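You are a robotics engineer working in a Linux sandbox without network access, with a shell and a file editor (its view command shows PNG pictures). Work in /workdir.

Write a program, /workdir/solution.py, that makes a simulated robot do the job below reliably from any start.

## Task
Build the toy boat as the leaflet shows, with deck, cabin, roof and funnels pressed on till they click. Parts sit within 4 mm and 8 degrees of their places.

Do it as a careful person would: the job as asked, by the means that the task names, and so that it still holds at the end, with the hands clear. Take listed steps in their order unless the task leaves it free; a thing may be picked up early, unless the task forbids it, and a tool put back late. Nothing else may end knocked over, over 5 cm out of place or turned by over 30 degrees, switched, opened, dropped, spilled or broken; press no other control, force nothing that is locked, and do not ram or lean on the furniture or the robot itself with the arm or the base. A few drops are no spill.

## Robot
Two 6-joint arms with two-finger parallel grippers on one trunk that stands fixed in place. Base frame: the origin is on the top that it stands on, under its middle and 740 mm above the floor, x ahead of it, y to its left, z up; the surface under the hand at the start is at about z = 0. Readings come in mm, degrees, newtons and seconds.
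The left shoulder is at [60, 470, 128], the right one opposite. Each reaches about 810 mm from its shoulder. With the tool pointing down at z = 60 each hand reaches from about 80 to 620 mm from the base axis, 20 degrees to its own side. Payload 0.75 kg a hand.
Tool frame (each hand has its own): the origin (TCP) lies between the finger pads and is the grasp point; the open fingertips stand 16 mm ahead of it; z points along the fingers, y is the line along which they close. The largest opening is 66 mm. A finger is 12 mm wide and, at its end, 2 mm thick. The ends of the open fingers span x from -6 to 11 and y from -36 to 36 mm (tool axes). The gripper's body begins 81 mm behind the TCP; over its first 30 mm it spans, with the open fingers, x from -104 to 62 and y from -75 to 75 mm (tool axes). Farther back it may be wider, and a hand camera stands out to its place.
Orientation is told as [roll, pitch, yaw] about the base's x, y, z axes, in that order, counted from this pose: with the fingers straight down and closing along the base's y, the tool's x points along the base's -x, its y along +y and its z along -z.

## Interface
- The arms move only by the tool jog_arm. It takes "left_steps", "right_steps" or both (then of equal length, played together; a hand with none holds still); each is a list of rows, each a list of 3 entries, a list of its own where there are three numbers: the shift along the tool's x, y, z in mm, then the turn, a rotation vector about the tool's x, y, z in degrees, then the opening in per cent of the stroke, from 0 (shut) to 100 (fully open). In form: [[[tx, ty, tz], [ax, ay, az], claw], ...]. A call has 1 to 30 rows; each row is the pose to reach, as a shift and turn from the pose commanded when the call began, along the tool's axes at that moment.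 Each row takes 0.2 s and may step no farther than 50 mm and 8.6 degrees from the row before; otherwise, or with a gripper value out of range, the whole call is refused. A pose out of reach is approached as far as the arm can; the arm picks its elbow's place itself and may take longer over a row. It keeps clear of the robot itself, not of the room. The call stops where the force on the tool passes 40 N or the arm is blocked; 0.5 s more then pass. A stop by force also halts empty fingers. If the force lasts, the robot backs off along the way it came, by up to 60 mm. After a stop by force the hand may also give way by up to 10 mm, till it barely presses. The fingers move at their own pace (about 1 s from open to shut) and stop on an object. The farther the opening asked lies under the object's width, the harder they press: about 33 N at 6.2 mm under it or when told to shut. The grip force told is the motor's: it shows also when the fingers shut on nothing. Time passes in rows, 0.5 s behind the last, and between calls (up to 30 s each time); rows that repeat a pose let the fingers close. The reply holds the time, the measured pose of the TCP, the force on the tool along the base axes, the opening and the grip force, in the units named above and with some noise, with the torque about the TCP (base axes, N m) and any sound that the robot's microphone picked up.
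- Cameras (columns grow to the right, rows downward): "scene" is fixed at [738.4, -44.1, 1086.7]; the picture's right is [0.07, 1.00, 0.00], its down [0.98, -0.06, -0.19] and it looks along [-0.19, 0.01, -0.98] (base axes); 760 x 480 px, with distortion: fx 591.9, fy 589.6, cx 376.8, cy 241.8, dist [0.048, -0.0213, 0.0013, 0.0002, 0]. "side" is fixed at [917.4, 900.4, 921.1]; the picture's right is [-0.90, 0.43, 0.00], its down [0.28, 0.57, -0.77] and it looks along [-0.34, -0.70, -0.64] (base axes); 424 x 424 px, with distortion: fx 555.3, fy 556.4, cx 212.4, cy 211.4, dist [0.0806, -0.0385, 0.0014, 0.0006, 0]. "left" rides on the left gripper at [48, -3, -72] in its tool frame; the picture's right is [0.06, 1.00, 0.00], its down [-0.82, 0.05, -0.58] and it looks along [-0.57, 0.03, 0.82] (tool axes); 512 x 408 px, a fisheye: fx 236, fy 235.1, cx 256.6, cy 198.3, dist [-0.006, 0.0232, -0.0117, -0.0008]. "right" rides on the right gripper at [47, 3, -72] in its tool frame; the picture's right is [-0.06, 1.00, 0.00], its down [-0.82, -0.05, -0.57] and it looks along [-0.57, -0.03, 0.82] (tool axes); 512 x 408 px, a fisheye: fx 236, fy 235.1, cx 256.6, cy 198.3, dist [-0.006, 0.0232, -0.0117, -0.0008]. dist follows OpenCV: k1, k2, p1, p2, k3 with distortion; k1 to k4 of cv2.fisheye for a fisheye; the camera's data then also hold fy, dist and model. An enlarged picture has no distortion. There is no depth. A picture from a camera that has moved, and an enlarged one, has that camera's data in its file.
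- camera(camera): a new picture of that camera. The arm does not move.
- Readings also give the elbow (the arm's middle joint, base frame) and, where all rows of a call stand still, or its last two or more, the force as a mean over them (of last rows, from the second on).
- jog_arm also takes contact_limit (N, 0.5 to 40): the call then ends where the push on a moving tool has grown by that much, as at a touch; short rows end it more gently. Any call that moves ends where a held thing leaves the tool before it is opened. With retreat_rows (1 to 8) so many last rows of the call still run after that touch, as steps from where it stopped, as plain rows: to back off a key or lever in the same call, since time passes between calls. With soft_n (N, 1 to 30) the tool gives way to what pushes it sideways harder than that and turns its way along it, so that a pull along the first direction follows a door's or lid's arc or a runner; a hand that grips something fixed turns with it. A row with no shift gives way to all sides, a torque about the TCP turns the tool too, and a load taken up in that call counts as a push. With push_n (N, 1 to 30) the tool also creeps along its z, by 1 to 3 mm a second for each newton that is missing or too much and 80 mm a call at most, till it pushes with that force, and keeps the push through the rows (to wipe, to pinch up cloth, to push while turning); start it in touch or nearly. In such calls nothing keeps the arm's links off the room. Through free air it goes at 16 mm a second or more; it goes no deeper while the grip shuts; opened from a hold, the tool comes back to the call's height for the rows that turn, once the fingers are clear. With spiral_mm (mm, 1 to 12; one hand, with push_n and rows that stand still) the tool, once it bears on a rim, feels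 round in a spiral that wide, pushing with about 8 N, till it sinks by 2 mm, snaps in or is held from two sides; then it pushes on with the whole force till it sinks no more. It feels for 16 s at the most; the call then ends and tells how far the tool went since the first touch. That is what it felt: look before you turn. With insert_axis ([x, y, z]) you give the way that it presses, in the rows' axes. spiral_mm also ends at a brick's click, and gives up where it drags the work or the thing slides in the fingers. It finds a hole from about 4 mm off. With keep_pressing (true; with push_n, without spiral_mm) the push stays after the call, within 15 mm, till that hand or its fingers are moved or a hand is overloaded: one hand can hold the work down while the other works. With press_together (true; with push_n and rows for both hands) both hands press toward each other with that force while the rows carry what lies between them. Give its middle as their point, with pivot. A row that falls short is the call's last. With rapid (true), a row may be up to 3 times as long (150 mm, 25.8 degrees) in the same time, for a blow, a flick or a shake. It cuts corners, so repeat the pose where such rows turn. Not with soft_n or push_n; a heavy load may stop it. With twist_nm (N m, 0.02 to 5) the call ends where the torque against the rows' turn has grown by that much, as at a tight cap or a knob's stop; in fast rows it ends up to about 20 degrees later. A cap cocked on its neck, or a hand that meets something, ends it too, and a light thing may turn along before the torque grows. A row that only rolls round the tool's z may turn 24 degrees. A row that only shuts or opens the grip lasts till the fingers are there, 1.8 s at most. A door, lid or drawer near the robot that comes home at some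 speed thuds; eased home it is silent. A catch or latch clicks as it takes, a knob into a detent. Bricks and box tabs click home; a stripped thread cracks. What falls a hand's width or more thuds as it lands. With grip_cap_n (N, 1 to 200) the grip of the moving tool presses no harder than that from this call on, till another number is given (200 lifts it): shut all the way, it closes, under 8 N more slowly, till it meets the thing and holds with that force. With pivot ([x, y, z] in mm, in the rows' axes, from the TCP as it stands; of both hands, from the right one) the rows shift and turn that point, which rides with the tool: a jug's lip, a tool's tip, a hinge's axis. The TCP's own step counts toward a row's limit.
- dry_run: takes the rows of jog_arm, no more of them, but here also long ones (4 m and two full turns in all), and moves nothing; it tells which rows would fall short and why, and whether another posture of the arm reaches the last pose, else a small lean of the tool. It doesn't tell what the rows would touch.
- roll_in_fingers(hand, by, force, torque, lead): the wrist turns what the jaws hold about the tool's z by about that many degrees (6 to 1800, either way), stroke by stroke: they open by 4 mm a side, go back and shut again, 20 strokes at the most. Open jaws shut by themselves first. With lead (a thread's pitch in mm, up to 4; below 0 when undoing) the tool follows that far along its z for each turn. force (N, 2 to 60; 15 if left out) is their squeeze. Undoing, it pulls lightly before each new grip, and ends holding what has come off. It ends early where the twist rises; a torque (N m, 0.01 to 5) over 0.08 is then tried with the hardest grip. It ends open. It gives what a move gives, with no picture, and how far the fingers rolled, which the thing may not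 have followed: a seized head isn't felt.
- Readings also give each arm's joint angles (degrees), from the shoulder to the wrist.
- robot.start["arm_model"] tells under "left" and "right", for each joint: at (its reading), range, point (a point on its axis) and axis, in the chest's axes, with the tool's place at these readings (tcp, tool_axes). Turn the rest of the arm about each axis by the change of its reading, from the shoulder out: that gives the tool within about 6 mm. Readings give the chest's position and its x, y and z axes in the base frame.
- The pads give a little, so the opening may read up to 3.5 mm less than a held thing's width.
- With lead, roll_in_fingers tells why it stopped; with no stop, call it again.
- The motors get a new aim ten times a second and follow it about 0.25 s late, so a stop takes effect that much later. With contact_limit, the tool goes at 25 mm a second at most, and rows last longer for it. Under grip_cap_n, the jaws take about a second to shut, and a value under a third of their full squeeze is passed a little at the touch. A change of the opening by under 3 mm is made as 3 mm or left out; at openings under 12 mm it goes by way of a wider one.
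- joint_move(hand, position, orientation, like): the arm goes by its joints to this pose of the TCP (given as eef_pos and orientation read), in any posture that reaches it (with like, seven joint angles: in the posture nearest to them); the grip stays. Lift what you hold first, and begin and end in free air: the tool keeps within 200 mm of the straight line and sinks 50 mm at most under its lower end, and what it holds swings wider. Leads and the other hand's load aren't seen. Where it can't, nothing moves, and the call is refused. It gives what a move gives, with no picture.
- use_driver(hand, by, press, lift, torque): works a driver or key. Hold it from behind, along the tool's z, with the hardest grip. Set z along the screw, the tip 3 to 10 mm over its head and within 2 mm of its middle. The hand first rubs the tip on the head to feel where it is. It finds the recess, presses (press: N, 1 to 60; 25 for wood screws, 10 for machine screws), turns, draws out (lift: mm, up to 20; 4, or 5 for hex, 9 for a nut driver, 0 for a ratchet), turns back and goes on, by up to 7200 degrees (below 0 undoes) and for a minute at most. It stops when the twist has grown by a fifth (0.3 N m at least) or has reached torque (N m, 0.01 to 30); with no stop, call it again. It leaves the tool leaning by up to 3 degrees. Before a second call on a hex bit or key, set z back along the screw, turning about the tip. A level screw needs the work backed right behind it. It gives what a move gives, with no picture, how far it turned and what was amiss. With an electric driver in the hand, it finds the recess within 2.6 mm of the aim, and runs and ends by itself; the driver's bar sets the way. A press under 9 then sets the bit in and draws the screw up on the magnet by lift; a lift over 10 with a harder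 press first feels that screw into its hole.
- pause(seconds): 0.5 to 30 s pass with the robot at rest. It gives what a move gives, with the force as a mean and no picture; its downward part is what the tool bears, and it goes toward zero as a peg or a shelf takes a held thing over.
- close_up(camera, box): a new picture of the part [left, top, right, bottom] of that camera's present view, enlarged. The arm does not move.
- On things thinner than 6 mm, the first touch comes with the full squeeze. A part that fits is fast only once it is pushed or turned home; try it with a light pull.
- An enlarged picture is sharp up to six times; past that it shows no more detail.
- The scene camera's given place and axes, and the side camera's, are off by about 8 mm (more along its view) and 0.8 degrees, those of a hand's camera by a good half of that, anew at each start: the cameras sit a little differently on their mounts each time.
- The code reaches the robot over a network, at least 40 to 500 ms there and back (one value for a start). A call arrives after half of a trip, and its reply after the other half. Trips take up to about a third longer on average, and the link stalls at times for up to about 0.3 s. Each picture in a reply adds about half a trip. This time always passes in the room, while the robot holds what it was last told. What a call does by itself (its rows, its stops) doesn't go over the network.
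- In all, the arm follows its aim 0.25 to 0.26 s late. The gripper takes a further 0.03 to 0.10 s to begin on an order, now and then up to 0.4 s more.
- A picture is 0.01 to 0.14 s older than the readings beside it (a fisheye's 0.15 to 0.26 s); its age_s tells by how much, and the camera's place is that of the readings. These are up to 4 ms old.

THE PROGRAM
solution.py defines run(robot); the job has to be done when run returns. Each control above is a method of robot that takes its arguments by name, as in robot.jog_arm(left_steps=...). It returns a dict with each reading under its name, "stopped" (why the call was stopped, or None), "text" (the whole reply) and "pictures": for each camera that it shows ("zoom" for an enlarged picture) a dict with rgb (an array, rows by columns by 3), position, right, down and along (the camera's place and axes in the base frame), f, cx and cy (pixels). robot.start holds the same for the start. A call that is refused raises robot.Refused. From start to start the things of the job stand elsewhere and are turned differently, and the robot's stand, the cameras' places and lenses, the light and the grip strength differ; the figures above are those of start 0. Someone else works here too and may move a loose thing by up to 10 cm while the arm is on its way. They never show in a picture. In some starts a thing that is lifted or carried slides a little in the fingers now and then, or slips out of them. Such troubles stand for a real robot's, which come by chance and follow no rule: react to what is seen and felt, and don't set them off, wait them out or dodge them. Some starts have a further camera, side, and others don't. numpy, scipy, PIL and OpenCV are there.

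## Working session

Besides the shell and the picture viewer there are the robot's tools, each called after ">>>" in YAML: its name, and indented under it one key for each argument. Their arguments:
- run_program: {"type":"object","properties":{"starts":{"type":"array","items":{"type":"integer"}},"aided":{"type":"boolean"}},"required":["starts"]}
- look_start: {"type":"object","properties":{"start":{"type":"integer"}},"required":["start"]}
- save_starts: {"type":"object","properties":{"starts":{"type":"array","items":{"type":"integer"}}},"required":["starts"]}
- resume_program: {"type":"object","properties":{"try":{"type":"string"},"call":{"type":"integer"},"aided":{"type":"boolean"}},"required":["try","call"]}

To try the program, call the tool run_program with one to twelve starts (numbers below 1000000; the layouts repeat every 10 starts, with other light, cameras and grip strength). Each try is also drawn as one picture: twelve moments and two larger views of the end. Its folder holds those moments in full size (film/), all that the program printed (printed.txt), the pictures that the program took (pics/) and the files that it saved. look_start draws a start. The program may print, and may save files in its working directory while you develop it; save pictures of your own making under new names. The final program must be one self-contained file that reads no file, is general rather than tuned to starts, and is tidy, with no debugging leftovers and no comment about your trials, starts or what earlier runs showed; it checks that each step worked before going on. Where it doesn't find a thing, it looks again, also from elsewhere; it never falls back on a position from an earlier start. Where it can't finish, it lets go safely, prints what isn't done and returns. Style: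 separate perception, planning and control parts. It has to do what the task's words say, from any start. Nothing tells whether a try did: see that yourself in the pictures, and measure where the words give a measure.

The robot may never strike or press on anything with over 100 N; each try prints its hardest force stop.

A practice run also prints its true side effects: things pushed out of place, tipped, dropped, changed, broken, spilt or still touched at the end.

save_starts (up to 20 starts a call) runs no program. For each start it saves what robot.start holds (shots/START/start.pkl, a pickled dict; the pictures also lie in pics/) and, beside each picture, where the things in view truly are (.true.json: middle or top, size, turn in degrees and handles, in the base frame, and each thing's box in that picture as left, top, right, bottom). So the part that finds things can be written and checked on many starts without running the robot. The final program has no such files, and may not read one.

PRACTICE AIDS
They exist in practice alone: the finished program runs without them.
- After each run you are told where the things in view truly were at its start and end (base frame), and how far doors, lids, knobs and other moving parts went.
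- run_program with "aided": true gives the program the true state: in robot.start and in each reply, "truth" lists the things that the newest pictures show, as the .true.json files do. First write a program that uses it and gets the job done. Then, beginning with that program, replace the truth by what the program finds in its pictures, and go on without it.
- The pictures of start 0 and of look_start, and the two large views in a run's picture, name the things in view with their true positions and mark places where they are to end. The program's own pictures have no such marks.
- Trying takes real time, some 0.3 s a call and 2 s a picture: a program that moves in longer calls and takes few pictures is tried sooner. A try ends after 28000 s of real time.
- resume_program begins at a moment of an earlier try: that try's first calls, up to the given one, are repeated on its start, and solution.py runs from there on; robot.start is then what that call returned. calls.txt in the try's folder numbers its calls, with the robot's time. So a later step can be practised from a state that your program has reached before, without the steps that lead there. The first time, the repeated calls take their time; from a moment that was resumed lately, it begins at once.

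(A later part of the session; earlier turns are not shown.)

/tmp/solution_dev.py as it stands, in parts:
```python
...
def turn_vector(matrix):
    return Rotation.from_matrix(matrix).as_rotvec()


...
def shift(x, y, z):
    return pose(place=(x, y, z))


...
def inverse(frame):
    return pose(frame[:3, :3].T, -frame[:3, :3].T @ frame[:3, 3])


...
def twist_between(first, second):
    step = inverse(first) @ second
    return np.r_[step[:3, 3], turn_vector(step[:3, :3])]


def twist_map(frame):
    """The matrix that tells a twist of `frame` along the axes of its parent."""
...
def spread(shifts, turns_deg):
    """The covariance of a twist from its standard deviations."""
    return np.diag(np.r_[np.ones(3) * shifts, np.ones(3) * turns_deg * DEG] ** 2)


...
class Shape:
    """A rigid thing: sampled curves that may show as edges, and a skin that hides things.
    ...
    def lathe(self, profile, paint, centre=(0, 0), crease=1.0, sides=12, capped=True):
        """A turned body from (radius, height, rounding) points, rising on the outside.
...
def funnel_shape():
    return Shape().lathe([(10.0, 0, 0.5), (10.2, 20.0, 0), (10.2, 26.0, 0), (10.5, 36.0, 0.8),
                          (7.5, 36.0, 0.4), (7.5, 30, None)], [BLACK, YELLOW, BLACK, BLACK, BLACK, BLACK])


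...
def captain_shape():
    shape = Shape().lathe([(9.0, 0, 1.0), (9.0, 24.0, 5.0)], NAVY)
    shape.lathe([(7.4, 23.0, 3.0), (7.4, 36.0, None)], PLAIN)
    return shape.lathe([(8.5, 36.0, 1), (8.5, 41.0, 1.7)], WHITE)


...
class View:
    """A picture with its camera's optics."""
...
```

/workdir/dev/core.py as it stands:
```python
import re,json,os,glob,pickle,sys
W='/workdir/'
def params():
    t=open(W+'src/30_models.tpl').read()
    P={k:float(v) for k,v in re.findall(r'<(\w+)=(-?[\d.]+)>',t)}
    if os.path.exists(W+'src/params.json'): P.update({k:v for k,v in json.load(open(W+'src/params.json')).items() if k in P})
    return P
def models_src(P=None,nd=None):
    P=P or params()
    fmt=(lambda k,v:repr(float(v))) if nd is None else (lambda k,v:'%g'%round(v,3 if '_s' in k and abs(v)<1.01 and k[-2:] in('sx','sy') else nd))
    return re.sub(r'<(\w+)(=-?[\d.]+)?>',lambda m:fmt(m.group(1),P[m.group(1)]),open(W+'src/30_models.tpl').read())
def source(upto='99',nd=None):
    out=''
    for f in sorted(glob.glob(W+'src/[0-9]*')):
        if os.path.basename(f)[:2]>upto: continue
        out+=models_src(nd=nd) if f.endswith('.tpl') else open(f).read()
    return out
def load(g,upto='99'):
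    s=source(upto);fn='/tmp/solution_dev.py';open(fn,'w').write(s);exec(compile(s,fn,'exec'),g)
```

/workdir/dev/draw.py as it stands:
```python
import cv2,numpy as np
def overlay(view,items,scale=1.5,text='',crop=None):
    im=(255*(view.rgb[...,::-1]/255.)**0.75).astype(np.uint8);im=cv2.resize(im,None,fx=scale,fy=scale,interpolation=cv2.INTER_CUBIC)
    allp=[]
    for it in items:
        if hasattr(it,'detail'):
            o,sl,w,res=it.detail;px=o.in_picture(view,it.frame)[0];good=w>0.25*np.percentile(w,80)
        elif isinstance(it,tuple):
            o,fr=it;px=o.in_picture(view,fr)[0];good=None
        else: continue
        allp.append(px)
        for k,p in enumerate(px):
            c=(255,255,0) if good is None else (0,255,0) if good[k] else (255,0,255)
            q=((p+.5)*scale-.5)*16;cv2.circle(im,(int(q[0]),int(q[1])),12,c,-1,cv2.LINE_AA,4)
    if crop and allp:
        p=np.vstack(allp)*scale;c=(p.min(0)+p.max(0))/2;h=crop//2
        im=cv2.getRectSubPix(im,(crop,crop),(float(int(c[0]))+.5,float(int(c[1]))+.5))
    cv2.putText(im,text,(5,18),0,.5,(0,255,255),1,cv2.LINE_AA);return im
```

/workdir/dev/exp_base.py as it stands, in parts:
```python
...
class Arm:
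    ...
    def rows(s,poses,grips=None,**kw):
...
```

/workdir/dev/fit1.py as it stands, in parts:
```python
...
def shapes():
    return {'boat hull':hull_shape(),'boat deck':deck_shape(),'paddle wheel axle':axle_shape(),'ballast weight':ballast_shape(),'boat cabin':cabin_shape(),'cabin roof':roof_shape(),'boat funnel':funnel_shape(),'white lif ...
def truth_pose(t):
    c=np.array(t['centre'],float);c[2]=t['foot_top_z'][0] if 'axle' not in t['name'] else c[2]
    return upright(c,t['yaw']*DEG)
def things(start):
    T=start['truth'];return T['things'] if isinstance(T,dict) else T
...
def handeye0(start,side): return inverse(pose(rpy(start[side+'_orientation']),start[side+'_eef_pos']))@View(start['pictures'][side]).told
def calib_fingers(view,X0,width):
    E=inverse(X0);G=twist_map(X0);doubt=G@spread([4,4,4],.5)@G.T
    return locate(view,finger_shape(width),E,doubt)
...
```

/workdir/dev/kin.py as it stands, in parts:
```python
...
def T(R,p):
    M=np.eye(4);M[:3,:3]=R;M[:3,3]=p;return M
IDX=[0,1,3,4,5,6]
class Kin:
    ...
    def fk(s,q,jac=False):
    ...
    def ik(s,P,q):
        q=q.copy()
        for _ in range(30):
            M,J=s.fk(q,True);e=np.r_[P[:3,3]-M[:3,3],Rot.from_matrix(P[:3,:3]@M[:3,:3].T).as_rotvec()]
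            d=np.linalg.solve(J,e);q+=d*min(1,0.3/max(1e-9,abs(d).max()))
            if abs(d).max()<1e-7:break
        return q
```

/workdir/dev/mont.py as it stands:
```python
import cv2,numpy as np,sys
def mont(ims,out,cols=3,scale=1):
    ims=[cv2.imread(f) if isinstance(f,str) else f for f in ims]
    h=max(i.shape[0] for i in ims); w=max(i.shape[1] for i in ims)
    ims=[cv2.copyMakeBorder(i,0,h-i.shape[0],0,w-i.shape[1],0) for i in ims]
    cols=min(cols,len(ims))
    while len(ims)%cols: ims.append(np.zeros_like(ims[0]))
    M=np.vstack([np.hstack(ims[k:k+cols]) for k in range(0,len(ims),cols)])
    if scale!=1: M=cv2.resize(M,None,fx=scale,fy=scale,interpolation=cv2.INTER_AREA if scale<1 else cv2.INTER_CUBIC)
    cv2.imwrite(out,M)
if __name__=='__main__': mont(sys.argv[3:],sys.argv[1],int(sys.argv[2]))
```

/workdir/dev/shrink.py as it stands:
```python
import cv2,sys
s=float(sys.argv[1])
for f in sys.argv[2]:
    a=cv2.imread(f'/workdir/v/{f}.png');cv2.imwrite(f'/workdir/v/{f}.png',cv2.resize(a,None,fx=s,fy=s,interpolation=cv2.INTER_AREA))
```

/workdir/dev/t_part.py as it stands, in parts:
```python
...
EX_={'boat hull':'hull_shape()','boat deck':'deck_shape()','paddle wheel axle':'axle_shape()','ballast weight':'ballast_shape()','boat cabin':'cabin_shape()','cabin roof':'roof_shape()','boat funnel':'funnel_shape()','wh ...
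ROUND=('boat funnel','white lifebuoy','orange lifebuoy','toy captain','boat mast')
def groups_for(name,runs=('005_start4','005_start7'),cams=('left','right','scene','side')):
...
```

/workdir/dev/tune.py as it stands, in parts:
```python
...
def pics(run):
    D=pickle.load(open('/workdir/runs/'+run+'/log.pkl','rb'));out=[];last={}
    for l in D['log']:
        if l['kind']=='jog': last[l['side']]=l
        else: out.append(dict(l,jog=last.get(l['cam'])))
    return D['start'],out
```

View /workdir/v/b.png

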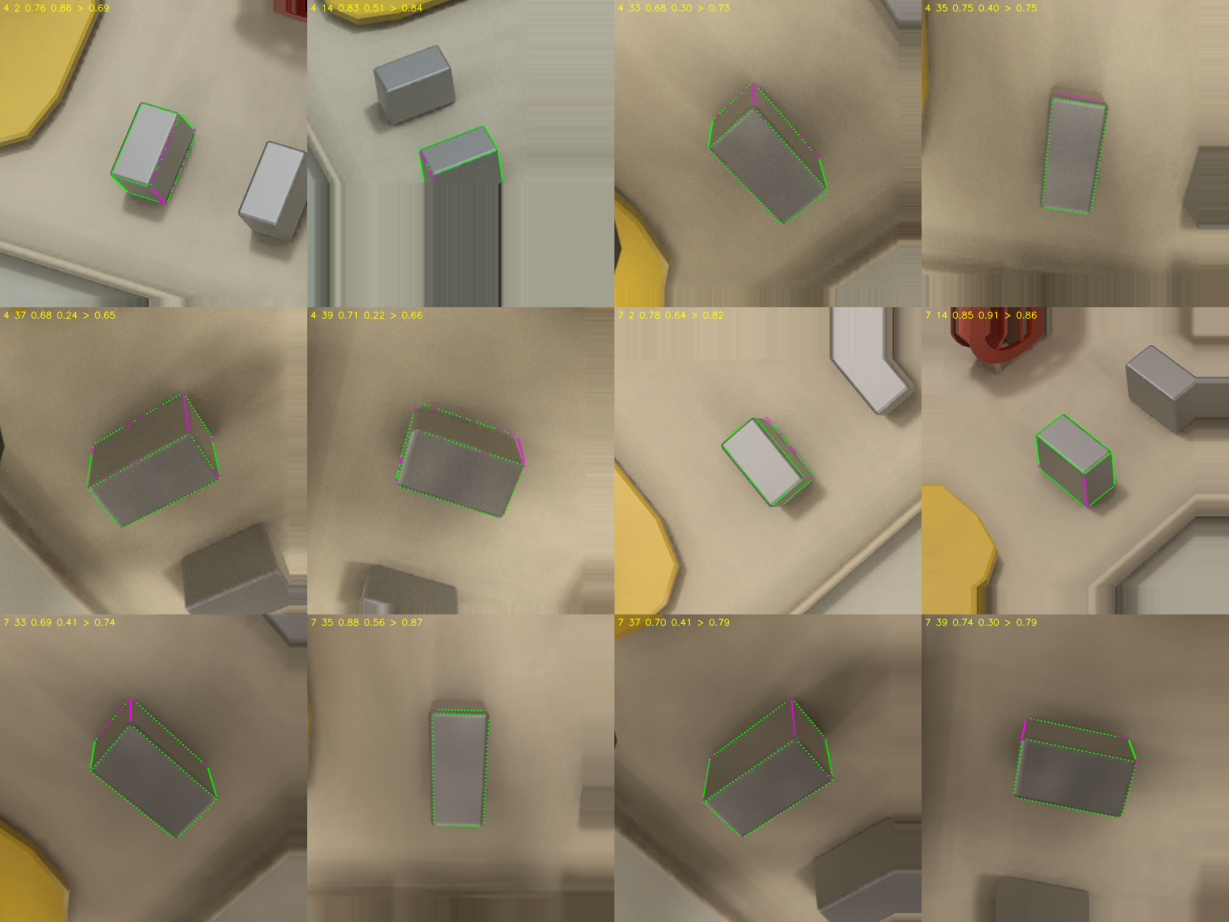

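View /workdir/v/c.png

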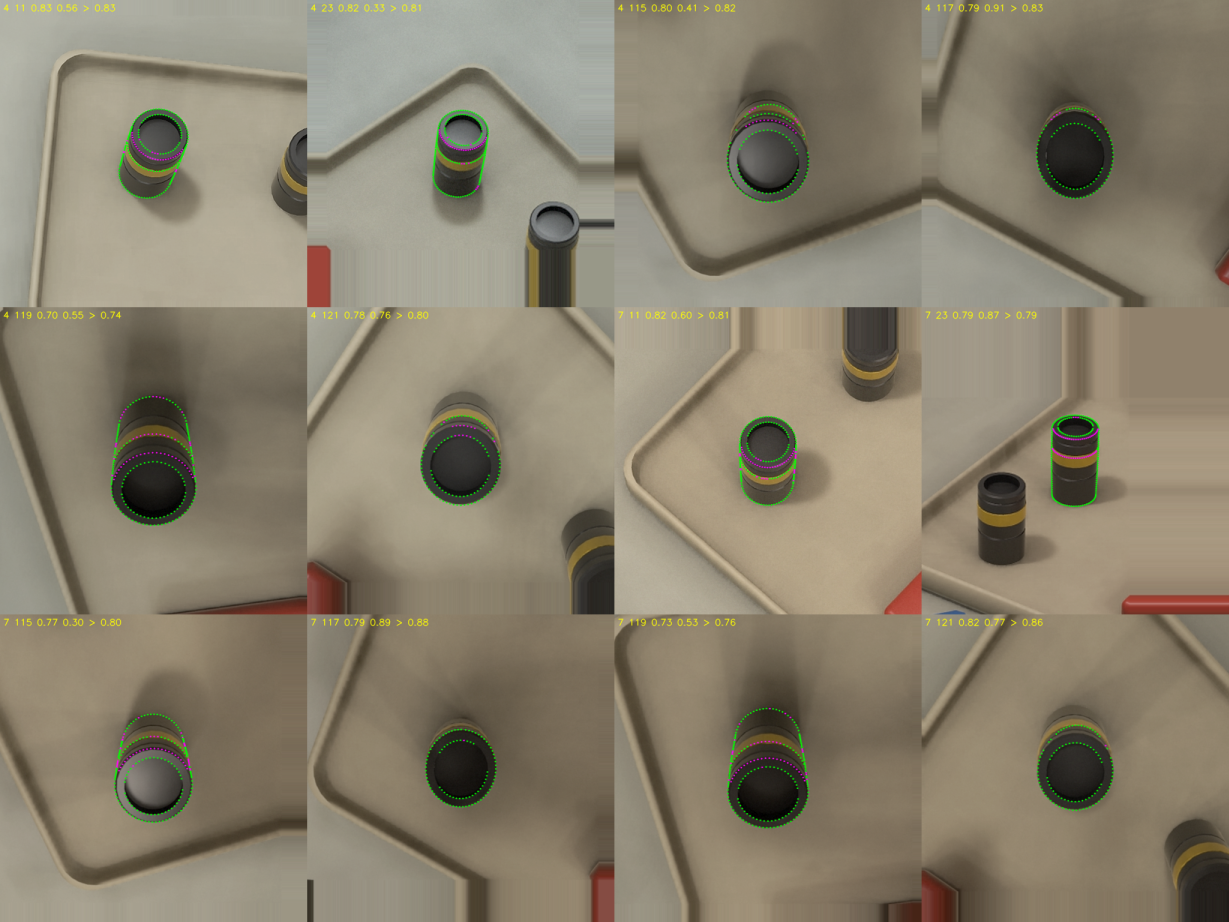

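View /workdir/v/d.png

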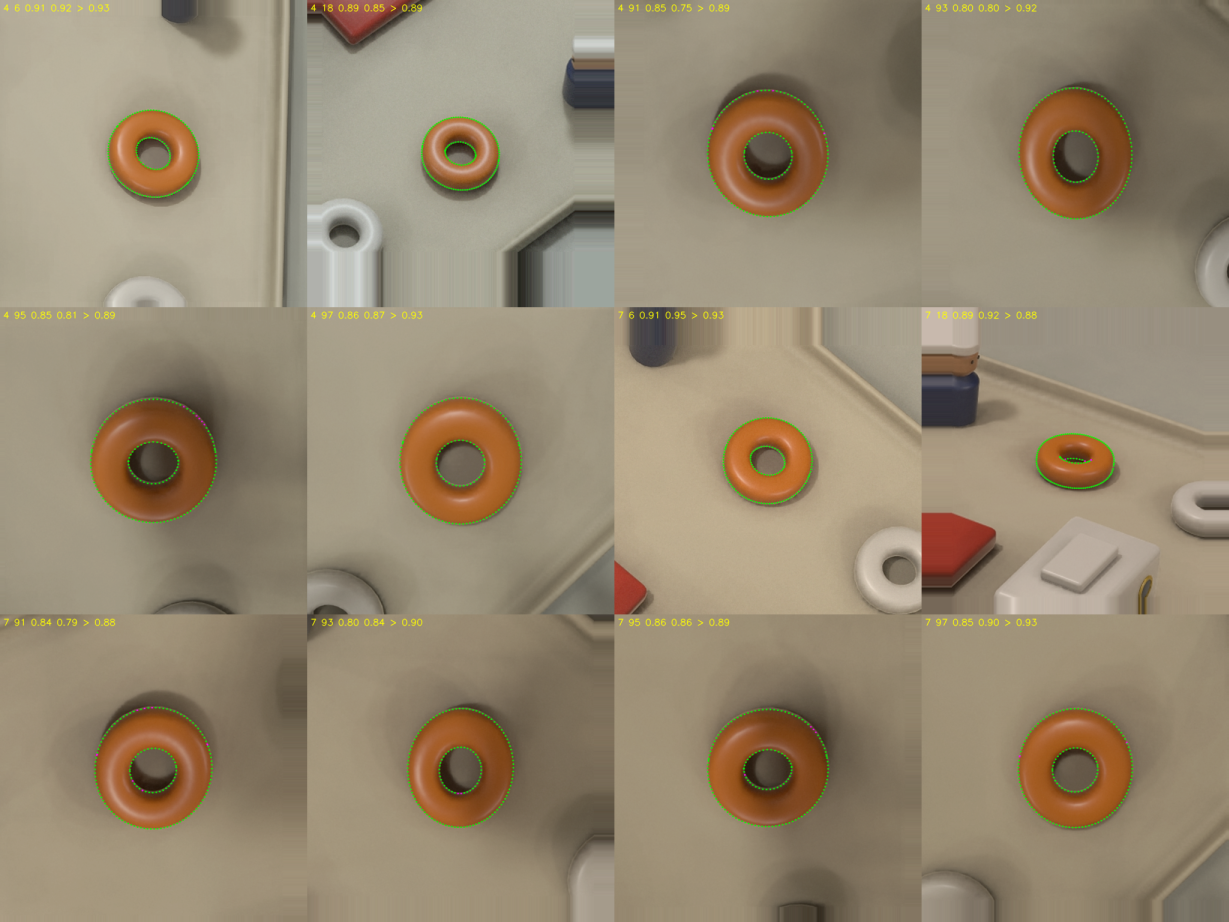

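View /workdir/v/e.png

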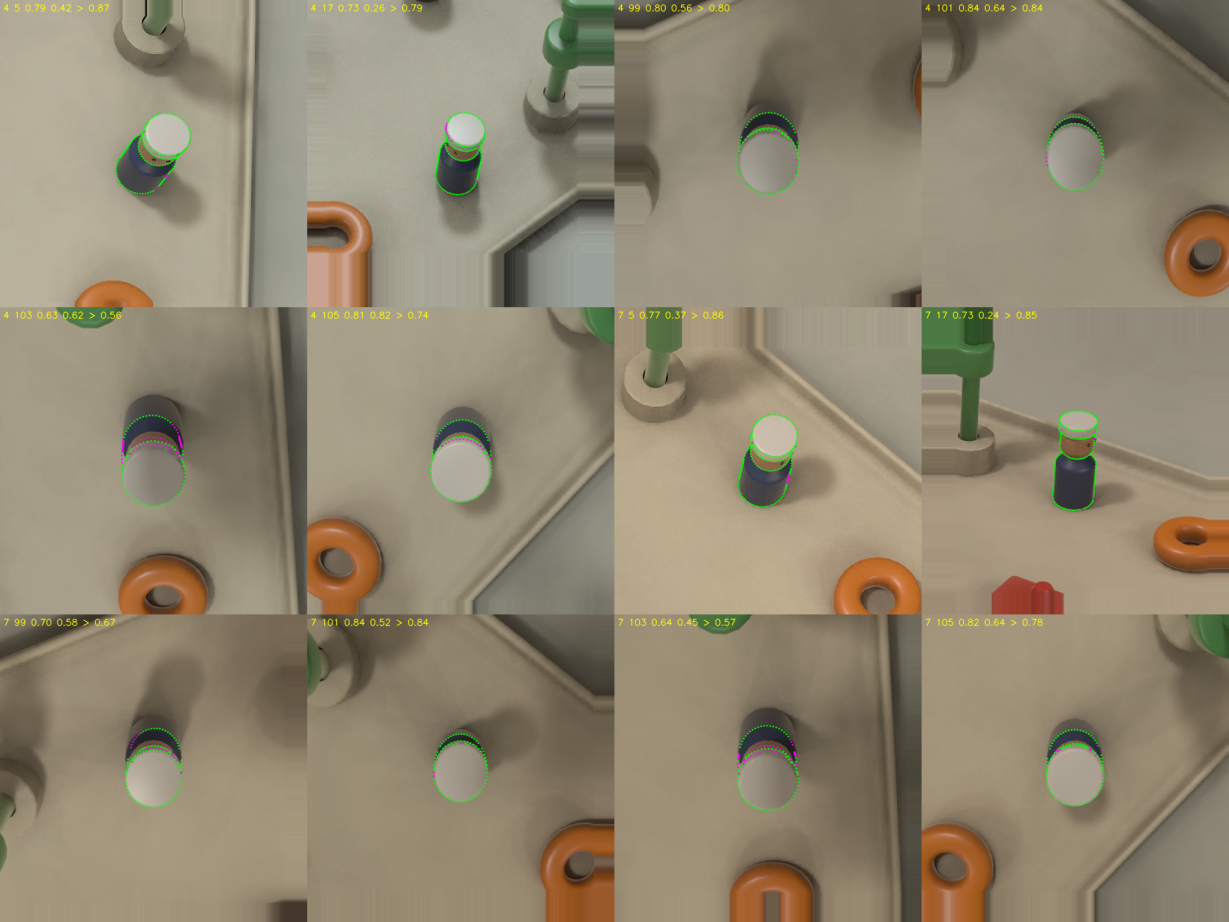

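View /workdir/v/a.png

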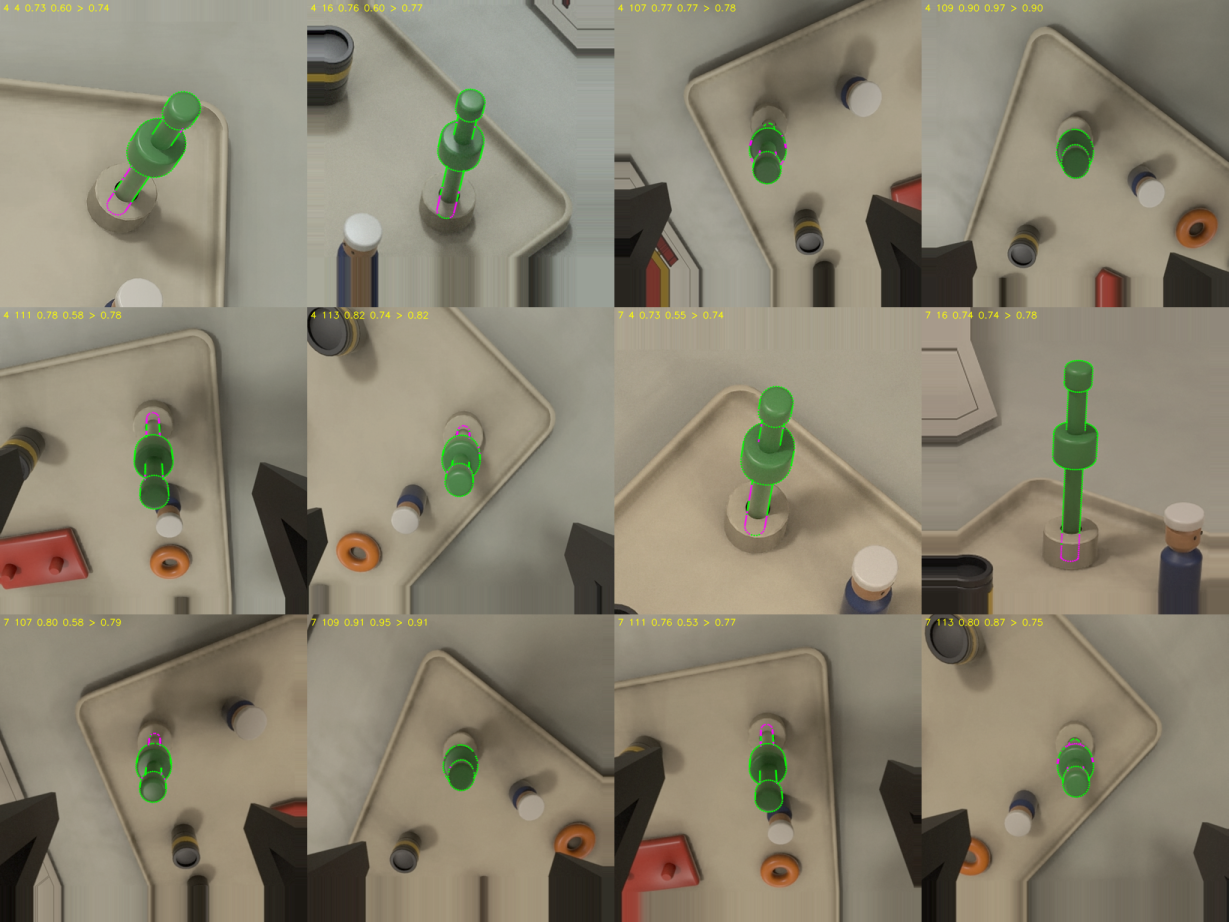

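```bash
cd /workdir; python - <<'EOF'
import re
f='/workdir/src/30_models.tpl';t=open(f).read()
a=t.index('def funnel_shape');b=t.index('def buoy_shape')
t=t[:a]+'''def funnel_shape():
    return Shape().lathe([(<u_r=10.2>, 0, 0.5), (<u_r>, <u_b0=20>, 0), (<u_r>, <u_b1=26.5>, 0), (<u_r>, <u_top=36>, 0.8),
                          (<u_ri=7.7>, <u_top>, 0.4), (<u_ri>, 30, None)], [PLAIN, YELLOW, BLACK, BLACK, BLACK, BLACK])


'''+t[b:]
a=t.index('def captain_shape');b=t.index('def mast_shape')
t=t[:a]+'''def captain_shape():
    shape = Shape().lathe([(<m_r=9>, 0, 1), (<m_r>, <m_z=20>, 0), (<m_rs=6>, <m_zs=24.5>, 0)], [PLAIN, NAVY, NAVY])
    shape.add(Shape().lathe([(<m_r>, <m_z> - 0.5, 0), (<m_r> - 0.1, <m_z>, None)], NAVY, crease=0))
    shape.lathe([(<m_rh=7.4>, <m_zh=24>, <m_fh=4.5>), (<m_rh>, <m_zc=36.3>, None)], PLAIN)
    return shape.lathe([(<m_rc=8.3>, <m_zc>, 0.6), (<m_rc>, <m_top=41>, 0.6)], WHITE)


'''+t[b:]
open(f,'w').write(t)
EOF
python dev/t_part.py ballast g_x,g_y,g_z,g_r,g_z0 store | tail -1;  python dev/t_part.py 'orange' l_z store | tail -1; python dev/t_part.py 'mast' s_top,s_f store| tail -1; python dev/t_part.py 'funnel' u_top store | tail -2;  cp v/a.png v/c.png;  python dev/t_part.py 'captain' m_top store | tail -2; python dev/shrink.py .5 ac; python dev/mont.py v/a.png 2 v/a.png v/c.png
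cat > dev/armerr.py <<'EOF'
from t_part import *
from kin import Kin,IDX
out={}
for run in ('005_start4','005_start7'):
    st,P=pics(run)
    for name in EX_:
        t=[t for t in things(st) if t['name']==name][0];W=truth_pose(t)
        for g in groups_for(name,(run,),('left','right')):
            p=P[int(g['tag'].split()[1])];side=p['cam'];X0=handeye0(st,side);X=inverse(calib_fingers(View(st['pictures'][side]),X0,66).frame)
            s=g['s'][0];read=g['views'][0][0].told@inverse(X0)
            out.setdefault((run,side),[]).append(dict(name=name,W=W,frame=s.frame,info=s.information,X=X,read=read,q=np.radians(p['jog']['r'][side+'_joint angles'])[IDX],kin=Kin(st,side),cmd=p['jog']['cmd'],match=s.match))
pickle.dump(out,open('data/armerr.pkl','wb'))
for k,L in out.items():
    print(k)
    for o in L:
        if o['name'] in ROUND or 'ballast' in o['name'] or 'axle' in o['name']: continue
        true=o['W']@inverse(o['frame'])@inverse(o['X']);r=o['read']
        print('%-12s'%o['name'][-10:],'read',r[:3,3].round(0),'q',np.degrees(o['q']).round(0),'dp',(true[:3,3]-r[:3,3]).round(1),'dw base',(turn_vector(true[:3,:3]@r[:3,:3].T)/DEG).round(1),'tool',(twist_between(r,true)[3:]/DEG).round(1),'fk-read',(o['kin'].fk(o['q'])[:3,3]-r[:3,3]).round(1))
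EOF
python dev/armerr.py
```

```text
g_tx 14.80>14.63(0.03)  g_ty 7.80>7.56(0.02)
l_ri 6.00>6.56(0.03)  l_fi 4.50>4.15(0.15)  l_ro 16.00>16.33(0.06)  l_fo 4.80>4.06(0.11)
s_r 3.90>3.81(0.03)  s_z0 48.00>48.76(0.31)  s_rc 9.50>9.31(0.04)  s_fc 2.00>1.68(0.42)  s_z1 63.00>63.03(0.32)  s_r2 4.00>3.98(0.03)  s_z2 82.00>85.17(0.15)  s_rk 6.00>5.80(0.03)  s_fk 2.00>0.19(0.15)
7 match 0.806 step 0.00
u_r 10.20>10.44(0.03)  u_b0 20.00>20.28(0.07)  u_b1 26.50>26.95(0.07)  u_ri 7.70>7.81(0.03)
7 match 0.812 step 0.25
m_r 9.00>8.81(0.03)  m_z 20.00>19.97(0.08)  m_rs 6.00>7.25(0.05)  m_zs 24.50>26.99(0.15)  m_rh 7.40>7.66(0.04)  m_zh 24.00>22.97(0.94)  m_fh 4.50>6.55(1.19)  m_zc 36.30>36.23(0.10)  m_rc 8.30>8.28(0.03)
('005_start4', 'right')
boat hull    read [486. -66. 113.] q [43. 46. 40.  0. 86. 93.] dp [-2.6  2.4  0.2] dw base [-0.6 -1.5  2. ] tool [-0.7 -1.1 -2.2] fk-read [-0.5 -0.7  0.3]
boat hull    read [509. -66. 112.] q [42. 47. 40.  0. 80. 42.] dp [-1.7  2.7  0.6] dw base [-0.8 -1.3  1.9] tool [ 0.5 -1.  -2.2] fk-read [ 0.1  0.5 -0.4]
boat hull    read [470. -86. 101.] q [43. 47. 42.  0. 91. -7.] dp [-1.4  3.2  0.1] dw base [-0.4 -1.3  2. ] tool [ 1.2 -0.6 -2.1] fk-read [ 0.2  1.7 -0.1]
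boat hull    read [486. -68. 112.] q [ 44.  46.  40.   0.  85. -56.] dp [-1.8  4.   0.6] dw base [-0.3 -1.5  2.1] tool [ 1.2  0.3 -2.3] fk-read [-1.   2.6 -0.1]
boat deck    read [ 495. -389.  109.] q [10. 19. 87.  1. 74. 60.] dp [-2.3 -0.3  0.2] dw base [-0.7 -1.3  2. ] tool [-0.5 -1.3 -2. ] fk-read [-0.6 -1.  -0.1]
boat deck    read [ 521. -388.  114.] q [10. 24. 79.  1. 77. 10.] dp [-1.2  1.   0.4] dw base [-1.2 -1.   1.9] tool [ 1.2 -1.  -1.9] fk-read [-0.   0.2 -0.3]
boat deck    read [ 482. -408.   98.] q [  8.  18.  91.   1.  72. -42.] dp [-1.5  2.   0.9] dw base [-1.4 -1.3  1.8] tool [ 1.9  0.3 -1.8] fk-read [-0.   1.6 -0.2]
boat deck    read [ 497. -393.  130.] q [ 10.  18.  84.   1.  77. -90.] dp [-0.9  3.   0. ] dw base [-1.4 -1.   1.9] tool [ 0.7  1.5 -1.9] fk-read [-0.9  2.8  0. ]
('005_start4', 'left')
boat cabin   read [581. 144.  81.] q [ 32.  49.  42.   0.  75. -78.] dp [-0.9 -1.4  1.2] dw base [-0.  -2.  -3.1] tool [-1.7 -0.1  3.3] fk-read [-0.3  1.3 -0.1]
boat cabin   read [594. 122.  90.] q [ 33.  49.  41.   0.  69. -27.] dp [-0.7 -2.1  1.6] dw base [-0.1 -1.8 -3.1] tool [-0.5 -1.5  3.2] fk-read [-0.4  0.4 -0.2]
boat cabin   read [553. 149.  83.] q [33. 50. 38.  0. 86. 23.] dp [-2.8 -4.6 -0.2] dw base [ 0.3 -2.7 -3. ] tool [-0.5 -2.5  3.1] fk-read [-0.3 -0.4 -0.7]
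boat cabin   read [578. 143.  93.] q [32. 50. 39.  1. 78. 72.] dp [-1.4 -4.1  2.5] dw base [-0.3 -3.1 -3.2] tool [ 2.4 -1.4  3.5] fk-read [1.3 0.2 0. ]
cabin roof   read [502. 143.  85.] q [ 36.  45.  47.   0.  89. -74.] dp [-1.  -0.6 -0.4] dw base [-0.7 -1.5 -3.2] tool [-1.7 -0.   3.2] fk-read [-0.4  1.6  0.3]
cabin roof   read [514. 123.  82.] q [ 37.  48.  42.   0.  88. -23.] dp [-1.9 -2.2 -0.3] dw base [-0.4 -1.8 -3.2] tool [-1.3 -1.3  3.2] fk-read [-0.7  0.4  0.1]
cabin roof   read [477. 148.  95.] q [38. 38. 59.  0. 84. 27.] dp [-2.  -3.6 -0.4] dw base [-0.7 -1.8 -3.3] tool [ 0.3 -1.9  3.3] fk-read [ 0.1  0.3 -0.3]
cabin roof   read [499. 143.  94.] q [36. 44. 48.  0. 89. 76.] dp [-0.6 -4.1 -0.4] dw base [-0.6 -1.9 -3.2] tool [ 1.7 -1.1  3.2] fk-read [ 0.7 -0.5 -0. ]
('005_start7', 'right')
boat hull    read [475. -72. 114.] q [44. 45. 42.  0. 87. 93.] dp [-0.3  3.7  1.2] dw base [-0.2 -2.   0.6] tool [-1.4 -1.3 -0.7] fk-read [ 1.4 -0.5  0.3]
boat hull    read [501. -71. 118.] q [42. 47. 37.  0. 85. 42.] dp [-2.1  4.   1.4] dw base [-0.2 -1.8  0.5] tool [ 0.1 -1.7 -0.7] fk-read [0.5 0.2 1. ]
boat hull    read [463. -91.  92.] q [43. 46. 43.  0. 92. -6.] dp [-2.4  2.2  0.5] dw base [-0.2 -1.7  0.6] tool [ 1.4 -1.  -0.6] fk-read [-1.  -0.8  0.1]
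boat hull    read [479. -71. 109.] q [ 44.  46.  42.  -0.  87. -56.] dp [-2.6  0.6  0.8] dw base [-0.1 -1.4  0.6] tool [ 1.4  0.3 -0.7] fk-read [-1.4 -2.2 -0.6]
boat deck    read [ 499. -404.  111.] q [ 8. 20. 86.  1. 75. 57.] dp [-0.2 -0.7  0.2] dw base [-0.8 -1.9  0.9] tool [-0.9 -1.8 -0.9] fk-read [ 1.5 -0.7  0.1]
boat deck    read [ 527. -405.  115.] q [ 8. 24. 77.  1. 78.  7.] dp [-1.7  0.4  0.7] dw base [-1.3 -1.5  0.8] tool [ 1.3 -1.5 -0.8] fk-read [ 0.1  0.3 -0.1]
boat deck    read [ 488. -423.   97.] q [  6.  18.  90.   1.  73. -45.] dp [-2.9 -0.8  0.7] dw base [-1.8 -1.5  0.8] tool [ 2.3  0.5 -0.7] fk-read [-0.6 -0.8  0.1]
boat deck    read [ 504. -405.  130.] q [  8.  19.  83.   1.  78. -92.] dp [-2.2 -2.   0.6] dw base [-1.7 -1.2  0.8] tool [ 0.8  1.9 -0.8] fk-read [-1.8 -2.3  0.5]
('005_start7', 'left')
boat cabin   read [589. 152.  79.] q [ 31.  50.  40.   0.  76. -79.] dp [-0.8  1.2 -0.4] dw base [ 0.3  1.6 -0.7] tool [ 1.7 -0.4  0.5] fk-read [-0.7 -1.1 -0.1]
boat cabin   read [601. 130.  77.] q [ 32.  52.  38.   0.  70. -28.] dp [-1.2  1.8 -0.6] dw base [-0.4  0.6 -0.8] tool [ 0.9 -0.1  0.6] fk-read [-0.1 -1.2 -0.3]
boat cabin   read [563. 154.  80.] q [32. 49. 41.  0. 82. 22.] dp [-1.8  1.9 -0.5] dw base [-0.1  0.4 -0.7] tool [0.2 0.4 0.6] fk-read [ 0.5 -0.1 -0. ]
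boat cabin   read [587. 148.  92.] q [31. 48. 42.  0. 74. 71.] dp [-2.3  2.6  0.1] dw base [-0.5  0.1 -0.8] tool [0.3 0.6 0.7] fk-read [-0.2  0.1  0.1]
cabin roof   read [510. 148.  83.] q [ 36.  47.  44.   0.  91. -74.] dp [-1.2  1.8  0. ] dw base [-0.2  1.4 -0.7] tool [ 1.3 -0.7  0.8] fk-read [-1.  -1.3 -0.6]
cabin roof   read [521. 126.  81.] q [ 37.  51.  38.   0.  90. -23.] dp [-1.2  1.9 -0.2] dw base [-0.   1.4 -0.7] tool [1.2 0.6 0.7] fk-read [-0.  -0.8 -0.3]
cabin roof   read [483. 151.  87.] q [37. 40. 57.  0. 85. 27.] dp [-1.3  2.1  0.1] dw base [-0.3  1.1 -0.8] tool [0.4 1.  0.8] fk-read [ 0.3 -0.1 -0. ]
cabin roof   read [508. 145.  83.] q [36. 47. 45.  0. 90. 76.] dp [-1.8  2.4 -0. ] dw base [-0.2  0.8 -0.7] tool [-0.4  0.7  0.8] fk-read [-0.7  0.5 -0.1]
```

View /workdir/v/a.png

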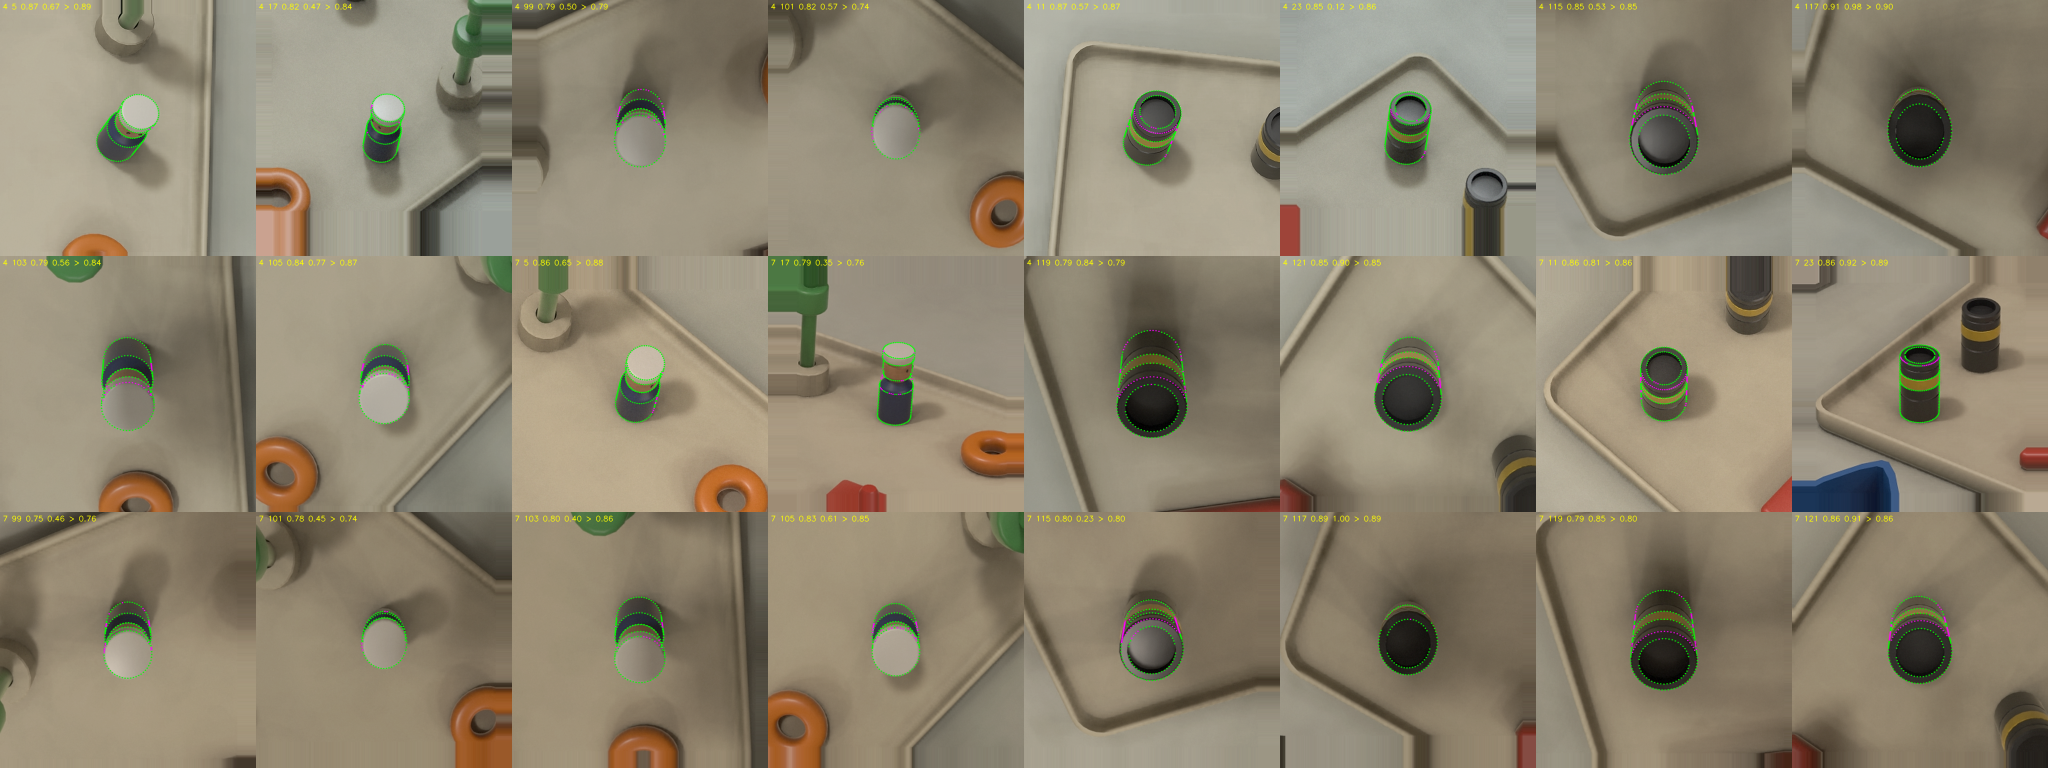

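```bash
cd /workdir; cat > dev/armerr2.py <<'EOF'
from fit1 import *
from kin import Kin
D=pickle.load(open('data/armerr.pkl','rb'))
ROUND=('boat funnel','white lifebuoy','orange lifebuoy','toy captain','boat mast')
for model in ('dq','dq+he','dq+he+base'):
  print(model)
  for k,L in D.items():
    names=list(dict.fromkeys(o['name'] for o in L));n=18+6*len(names)
    sd=np.r_[np.full(6,3*DEG),np.r_[[.7]*3,[.3*DEG]*3]*(1 if 'he' in model else 1e-3),np.r_[[3]*3,[2*DEG]*3]*(1 if 'base' in model else 1e-4),np.tile([.3,.3,.3,.1*DEG,.1*DEG,.3*DEG],len(names))]
    H=np.diag(1/sd**2);b=np.zeros(n);rows=[]
    for o in L:
        r=o['read'];_,J=o['kin'].fk(o['q'],True);Jt=np.vstack([r[:3,:3].T@J[:3],r[:3,:3].T@J[3:]])
        E=inverse(r@o['X'])@o['W'];z=twist_between(E,o['frame'])
        M=-twist_map(inverse(o['W'])@r)
        A=np.zeros((6,n));A[:,:6]=M@Jt;A[:,6:12]=M;A[:,12:18]=-twist_map(inverse(o['W'])@shift(500,0,0));i=18+6*names.index(o['name']);A[:,i:i+6]=np.eye(6)
        I=o['info']*0.25
        if o['name'] in ROUND: I[5,:]=I[:,5]=0
        if 'axle' in o['name']: I[3,:]=I[:,3]=0
        C=M@spread(.3,.1)@M.T;I=I@np.linalg.inv(np.eye(6)+C@I)
        H+=A.T@I@A;b+=A.T@I@z;rows.append((o,A,z,I))
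    x=np.linalg.solve(H,b);chi=[(z-A@x)@I@(z-A@x) for o,A,z,I in rows]
    print(k,'dq',x[:6]/DEG,'he',x[6:9],x[9:12]/DEG,'base',x[12:15],x[15:18]/DEG,'chi %.1f'%np.mean(chi))
    if model=='dq+he':
        for o,A,z,I in rows:
            e=z-A@x
            if o['name'] not in ROUND and 'ball' not in o['name']: print('    ',o['name'][-6:],o['W'][:3,:3]@e[:3],o['W'][:3,:3]@e[3:]/DEG,np.degrees(o['kin'].ik(o['cmd'],o['q'])-o['q']).round(1))
EOF
python dev/armerr2.py
```

```text
dq
('005_start4', 'right') dq [ 0.52 -0.62  0.98 -0.88 -1.08 -1.49] he [-0. -0. -0.] [ 0. -0. -0.] base [-0. -0. -0.] [-0. -0. -0.] chi 13.8
('005_start4', 'left') dq [ 0.5  -0.35  0.71 -0.57 -1.37 -3.45] he [ 0. -0.  0.] [ 0.  0. -0.] base [-0.  0. -0.] [-0. -0.  0.] chi 28.4
('005_start7', 'right') dq [ 0.79 -0.76  1.14 -1.69 -1.23  0.52] he [0. 0. 0.] [-0.  0.  0.] base [-0. -0. -0.] [ 0. -0. -0.] chi 47.9
('005_start7', 'left') dq [-0.17  0.38 -0.74  0.5   1.29 -0.69] he [-0.  0.  0.] [0. 0. 0.] base [ 0. -0.  0.] [ 0.  0. -0.] chi 18.3
dq+he
('005_start4', 'right') dq [ 0.59 -0.57  0.92 -0.9  -0.94 -1.34] he [-0.02 -0.63 -0.09] [ 0.18 -0.4  -0.01] base [-0. -0. -0.] [-0. -0. -0.] chi 6.6
     t hull [-0.17 -0.23  0.23] [-0.28  0.21 -0.02] [ 0.1  0.2  0.2 -0.3 -0.2  0.1]
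     t hull [ 0.27  0.2  -0.09] [ 0.09 -0.29  0.06] [ 0.  -0.8  0.9 -0.4 -0.8 -0.1]
     t hull [ 0.33 -0.36  0.32] [ 0.2  -0.1   0.03] [ 0.2 -1.4  0.8 -0.3 -0.3  0. ]
     t hull [ 0.07 -0.23  0.08] [ 0.29  0.18 -0.  ] [-0.  -1.8  0.1 -0.1  0.2 -0.1]
     t deck [-0.27  0.06 -0.16] [-0.57  0.39 -0.03] [ 0.2  0.4 -0.6 -0.8 -0.   0.6]
     t deck [ 0.21  0.21 -0.14] [ 0.2  -0.13 -0.04] [-0.   0.4 -0.6 -0.8  0.4  0.1]
     t deck [ 0.1   0.07 -0.71] [0.76 0.12 0.2 ] [ 0.  -1.7  0.3 -0.7 -0.1  0.2]
     t deck [-0.1   0.45  0.02] [ 0.94  0.11 -0.  ] [ 0.4  0.5 -0.6 -0.8  0.4  0.1]
     l axle [-0.25  0.15  0.12] [-0.73  0.24  0.02] [ 0.2 -1.8  0.7 -0.5 -0.4  0.6]
     l axle [ 0.21  0.12 -0.1 ] [-0.52  0.15  0.04] [-0.1  0.3 -0.2 -0.5 -0.1 -0.2]
     l axle [-0.28 -0.44  0.26] [-0.04  0.46  0.17] [ 0.  -1.8  0.7 -0.6 -0.6 -0.2]
     l axle [ 0.05  0.09 -0.19] [ 0.03  0.07 -0.05] [ 0.3  0.5 -0.5 -0.5  0.2 -0.1]
('005_start4', 'left') dq [ 0.54 -0.32  0.47 -0.83 -1.21 -2.96] he [ 1.13 -1.15  0.7 ] [ 0.31 -0.09  0.03] base [-0.  0. -0.] [-0. -0.  0.] chi 9.0
      cabin [-0.13  0.32 -0.25] [ 0.71  0.38 -0.01] [ 0.2 -2.   0.4 -0.4 -0.3 -0.1]
      cabin [-0.65 -0.05  0.  ] [ 0.79 -0.11  0.04] [ 0.1 -1.5  1.1 -0.3 -0.9  0.2]
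      cabin [ 0.33 -0.31  0.34] [-0.36  0.93 -0.16] [-0.1 -1.8  0.1 -0.3 -0.6  0.3]
      cabin [-0.15  0.2  -0.94] [0.78 0.82 0.2 ] [ 0.  -2.5  1.4 -0.5 -1.2  0.2]
     n roof [-0.04 -0.05  0.13] [ 0.57  0.44 -0.03] [ 0.2 -2.   0.8 -0.3 -0.4 -0.1]
     n roof [-0.04 -0.32  0.42] [ 0.16  0.53 -0.05] [ 0.2 -2.1  0.5 -0.3 -0.2  0. ]
     n roof [-0.03  0.24 -0.21] [0.2  0.37 0.03] [ 0.1 -0.9  0.6 -0.3 -0.4  0.2]
     n roof [ 0.22 -0.01  0.1 ] [0.34 0.21 0.  ] [-0.  -0.7  0.1 -0.4 -0.   0.2]
('005_start7', 'right') dq [ 0.62 -0.54  0.67 -1.6  -0.91  0.26] he [1.45 1.57 0.34] [-0.24 -0.24  0.  ] base [-0. -0. -0.] [ 0. -0. -0.] chi 20.9
     t hull [ 0.1  -0.15  0.12] [-0.36 -0.05 -0.07] [ 0.2  0.2  0.4 -0.4 -0.5  0.4]
     t hull [ 0.21 -0.24  0.  ] [-0.13 -0.06 -0.03] [-0.1  0.1  0.6 -0.2 -0.4 -0.2]
     t hull [ 0.03 -0.56  0.28] [-0.06  0.   -0.  ] [ 0.3 -2.3  0.9 -0.4 -0.4 -0.4]
     t hull [ 0.74 -0.58  0.1 ] [-0.2   0.05 -0.04] [ 0.1 -2.3  0.3  0.1 -0.3 -0.4]
     t deck [-0.34  0.36  0.29] [-0.65  0.4  -0.04] [ 0.1  0.7 -0.7 -0.9 -0.1  0.6]
     t deck [0.05 0.3  0.07] [ 0.05  0.16 -0.  ] [ 0.   0.2 -0.1 -0.9 -0.2  0.2]
     t deck [-0.15  0.46 -0.31] [0.71 0.46 0.19] [ 0.1 -1.7  0.2 -0.9 -0.1  0.4]
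     t deck [ 0.18  0.12 -0.22] [0.47 0.32 0.04] [ 0.4  0.4 -0.4 -0.8  0.1  0. ]
     l axle [-0.57  0.27  0.6 ] [-1.   0.8 -0.2] [ 0.3 -1.8  0.3 -0.8 -0.2  0.6]
     l axle [-0.2   0.05  0.37] [-0.81  0.34  0.02] [-0.1  0.4 -0.1 -0.6 -0.1 -0.2]
     l axle [-0.49 -0.2   0.01] [-0.71  0.24  0.11] [ 0.1 -1.9  0.6 -0.8 -0.4  0.3]
     l axle [ 0.12 -0.21 -0.17] [-0.86  0.41  0.05] [ 0.1  0.6 -0.3 -0.5  0.2 -0.4]
('005_start7', 'left') dq [-0.07  0.23 -0.41  0.31  1.   -0.77] he [-1.19  0.61 -0.12] [0.41 0.59 0.  ] base [-0.  0.  0.] [ 0. -0.  0.] chi 14.2
      cabin [ 0.07 -0.23 -0.06] [ 0.66 -0.85  0.16] [ 0.2 -2.2  0.6 -0.1 -0.4 -0.1]
      cabin [-0.48  0.23  0.67] [1.   0.59 0.16] [ 0.2 -2.9  1.7 -0.2 -1.2  0.1]
      cabin [-0.15 -0.18 -0.19] [-0.03  0.91 -0.07] [ 0.1 -2.4  0.8 -0.2 -0.4  0.3]
      cabin [-0.1   0.16 -0.9 ] [ 0.06  0.63 -0.01] [-0.  -2.2  0.6 -0.2 -0.6 -0.1]
     n roof [-0.11 -0.14  0.08] [ 1.03 -0.4  -0.03] [ 0.3 -2.5  1.2 -0.4 -0.7 -0.2]
     n roof [ 0.04 -0.17  0.39] [ 0.51  0.09 -0.05] [ 0.1 -3.   2.1 -0.  -1.3  0.2]
     n roof [ 0.11  0.03 -0.09] [0.13 0.42 0.06] [ 0.  -1.7  0.5 -0.1 -0.3  0.1]
     n roof [-0.05 -0.06  0.16] [-0.37  0.21  0.01] [-0.  -2.3  0.9 -0.2 -0.5  0.2]
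dq+he+base
('005_start4', 'right') dq [ 0.52 -0.11  0.36 -0.74 -0.97 -1.58] he [-0.25 -0.66 -0.14] [ 0.12 -0.24 -0.02] base [-1.18 -1.01  0.67] [-0.07 -0.28 -0.22] chi 5.7
('005_start4', 'left') dq [ 0.57  0.29 -0.13 -0.79 -1.61 -3.12] he [ 0.69 -1.06  0.67] [0.3  0.21 0.03] base [-2.65  2.65  2.12] [ 0.01 -0.3   0.23] chi 6.8
('005_start7', 'right') dq [ 0.63 -0.24 -0.34 -1.42 -0.68 -0.02] he [1.07 1.61 0.03] [-0.26 -0.02  0.  ] base [-2.13 -2.32 -3.46] [-0.1  -0.06 -0.31] chi 19.7
('005_start7', 'left') dq [-0.1   0.8  -0.4   0.35  0.75 -0.8 ] he [-1.25  0.63 -0.02] [0.41 0.63 0.  ] base [-0.   -0.08  6.08] [-0.19 -0.41 -0.01] chi 13.9
```

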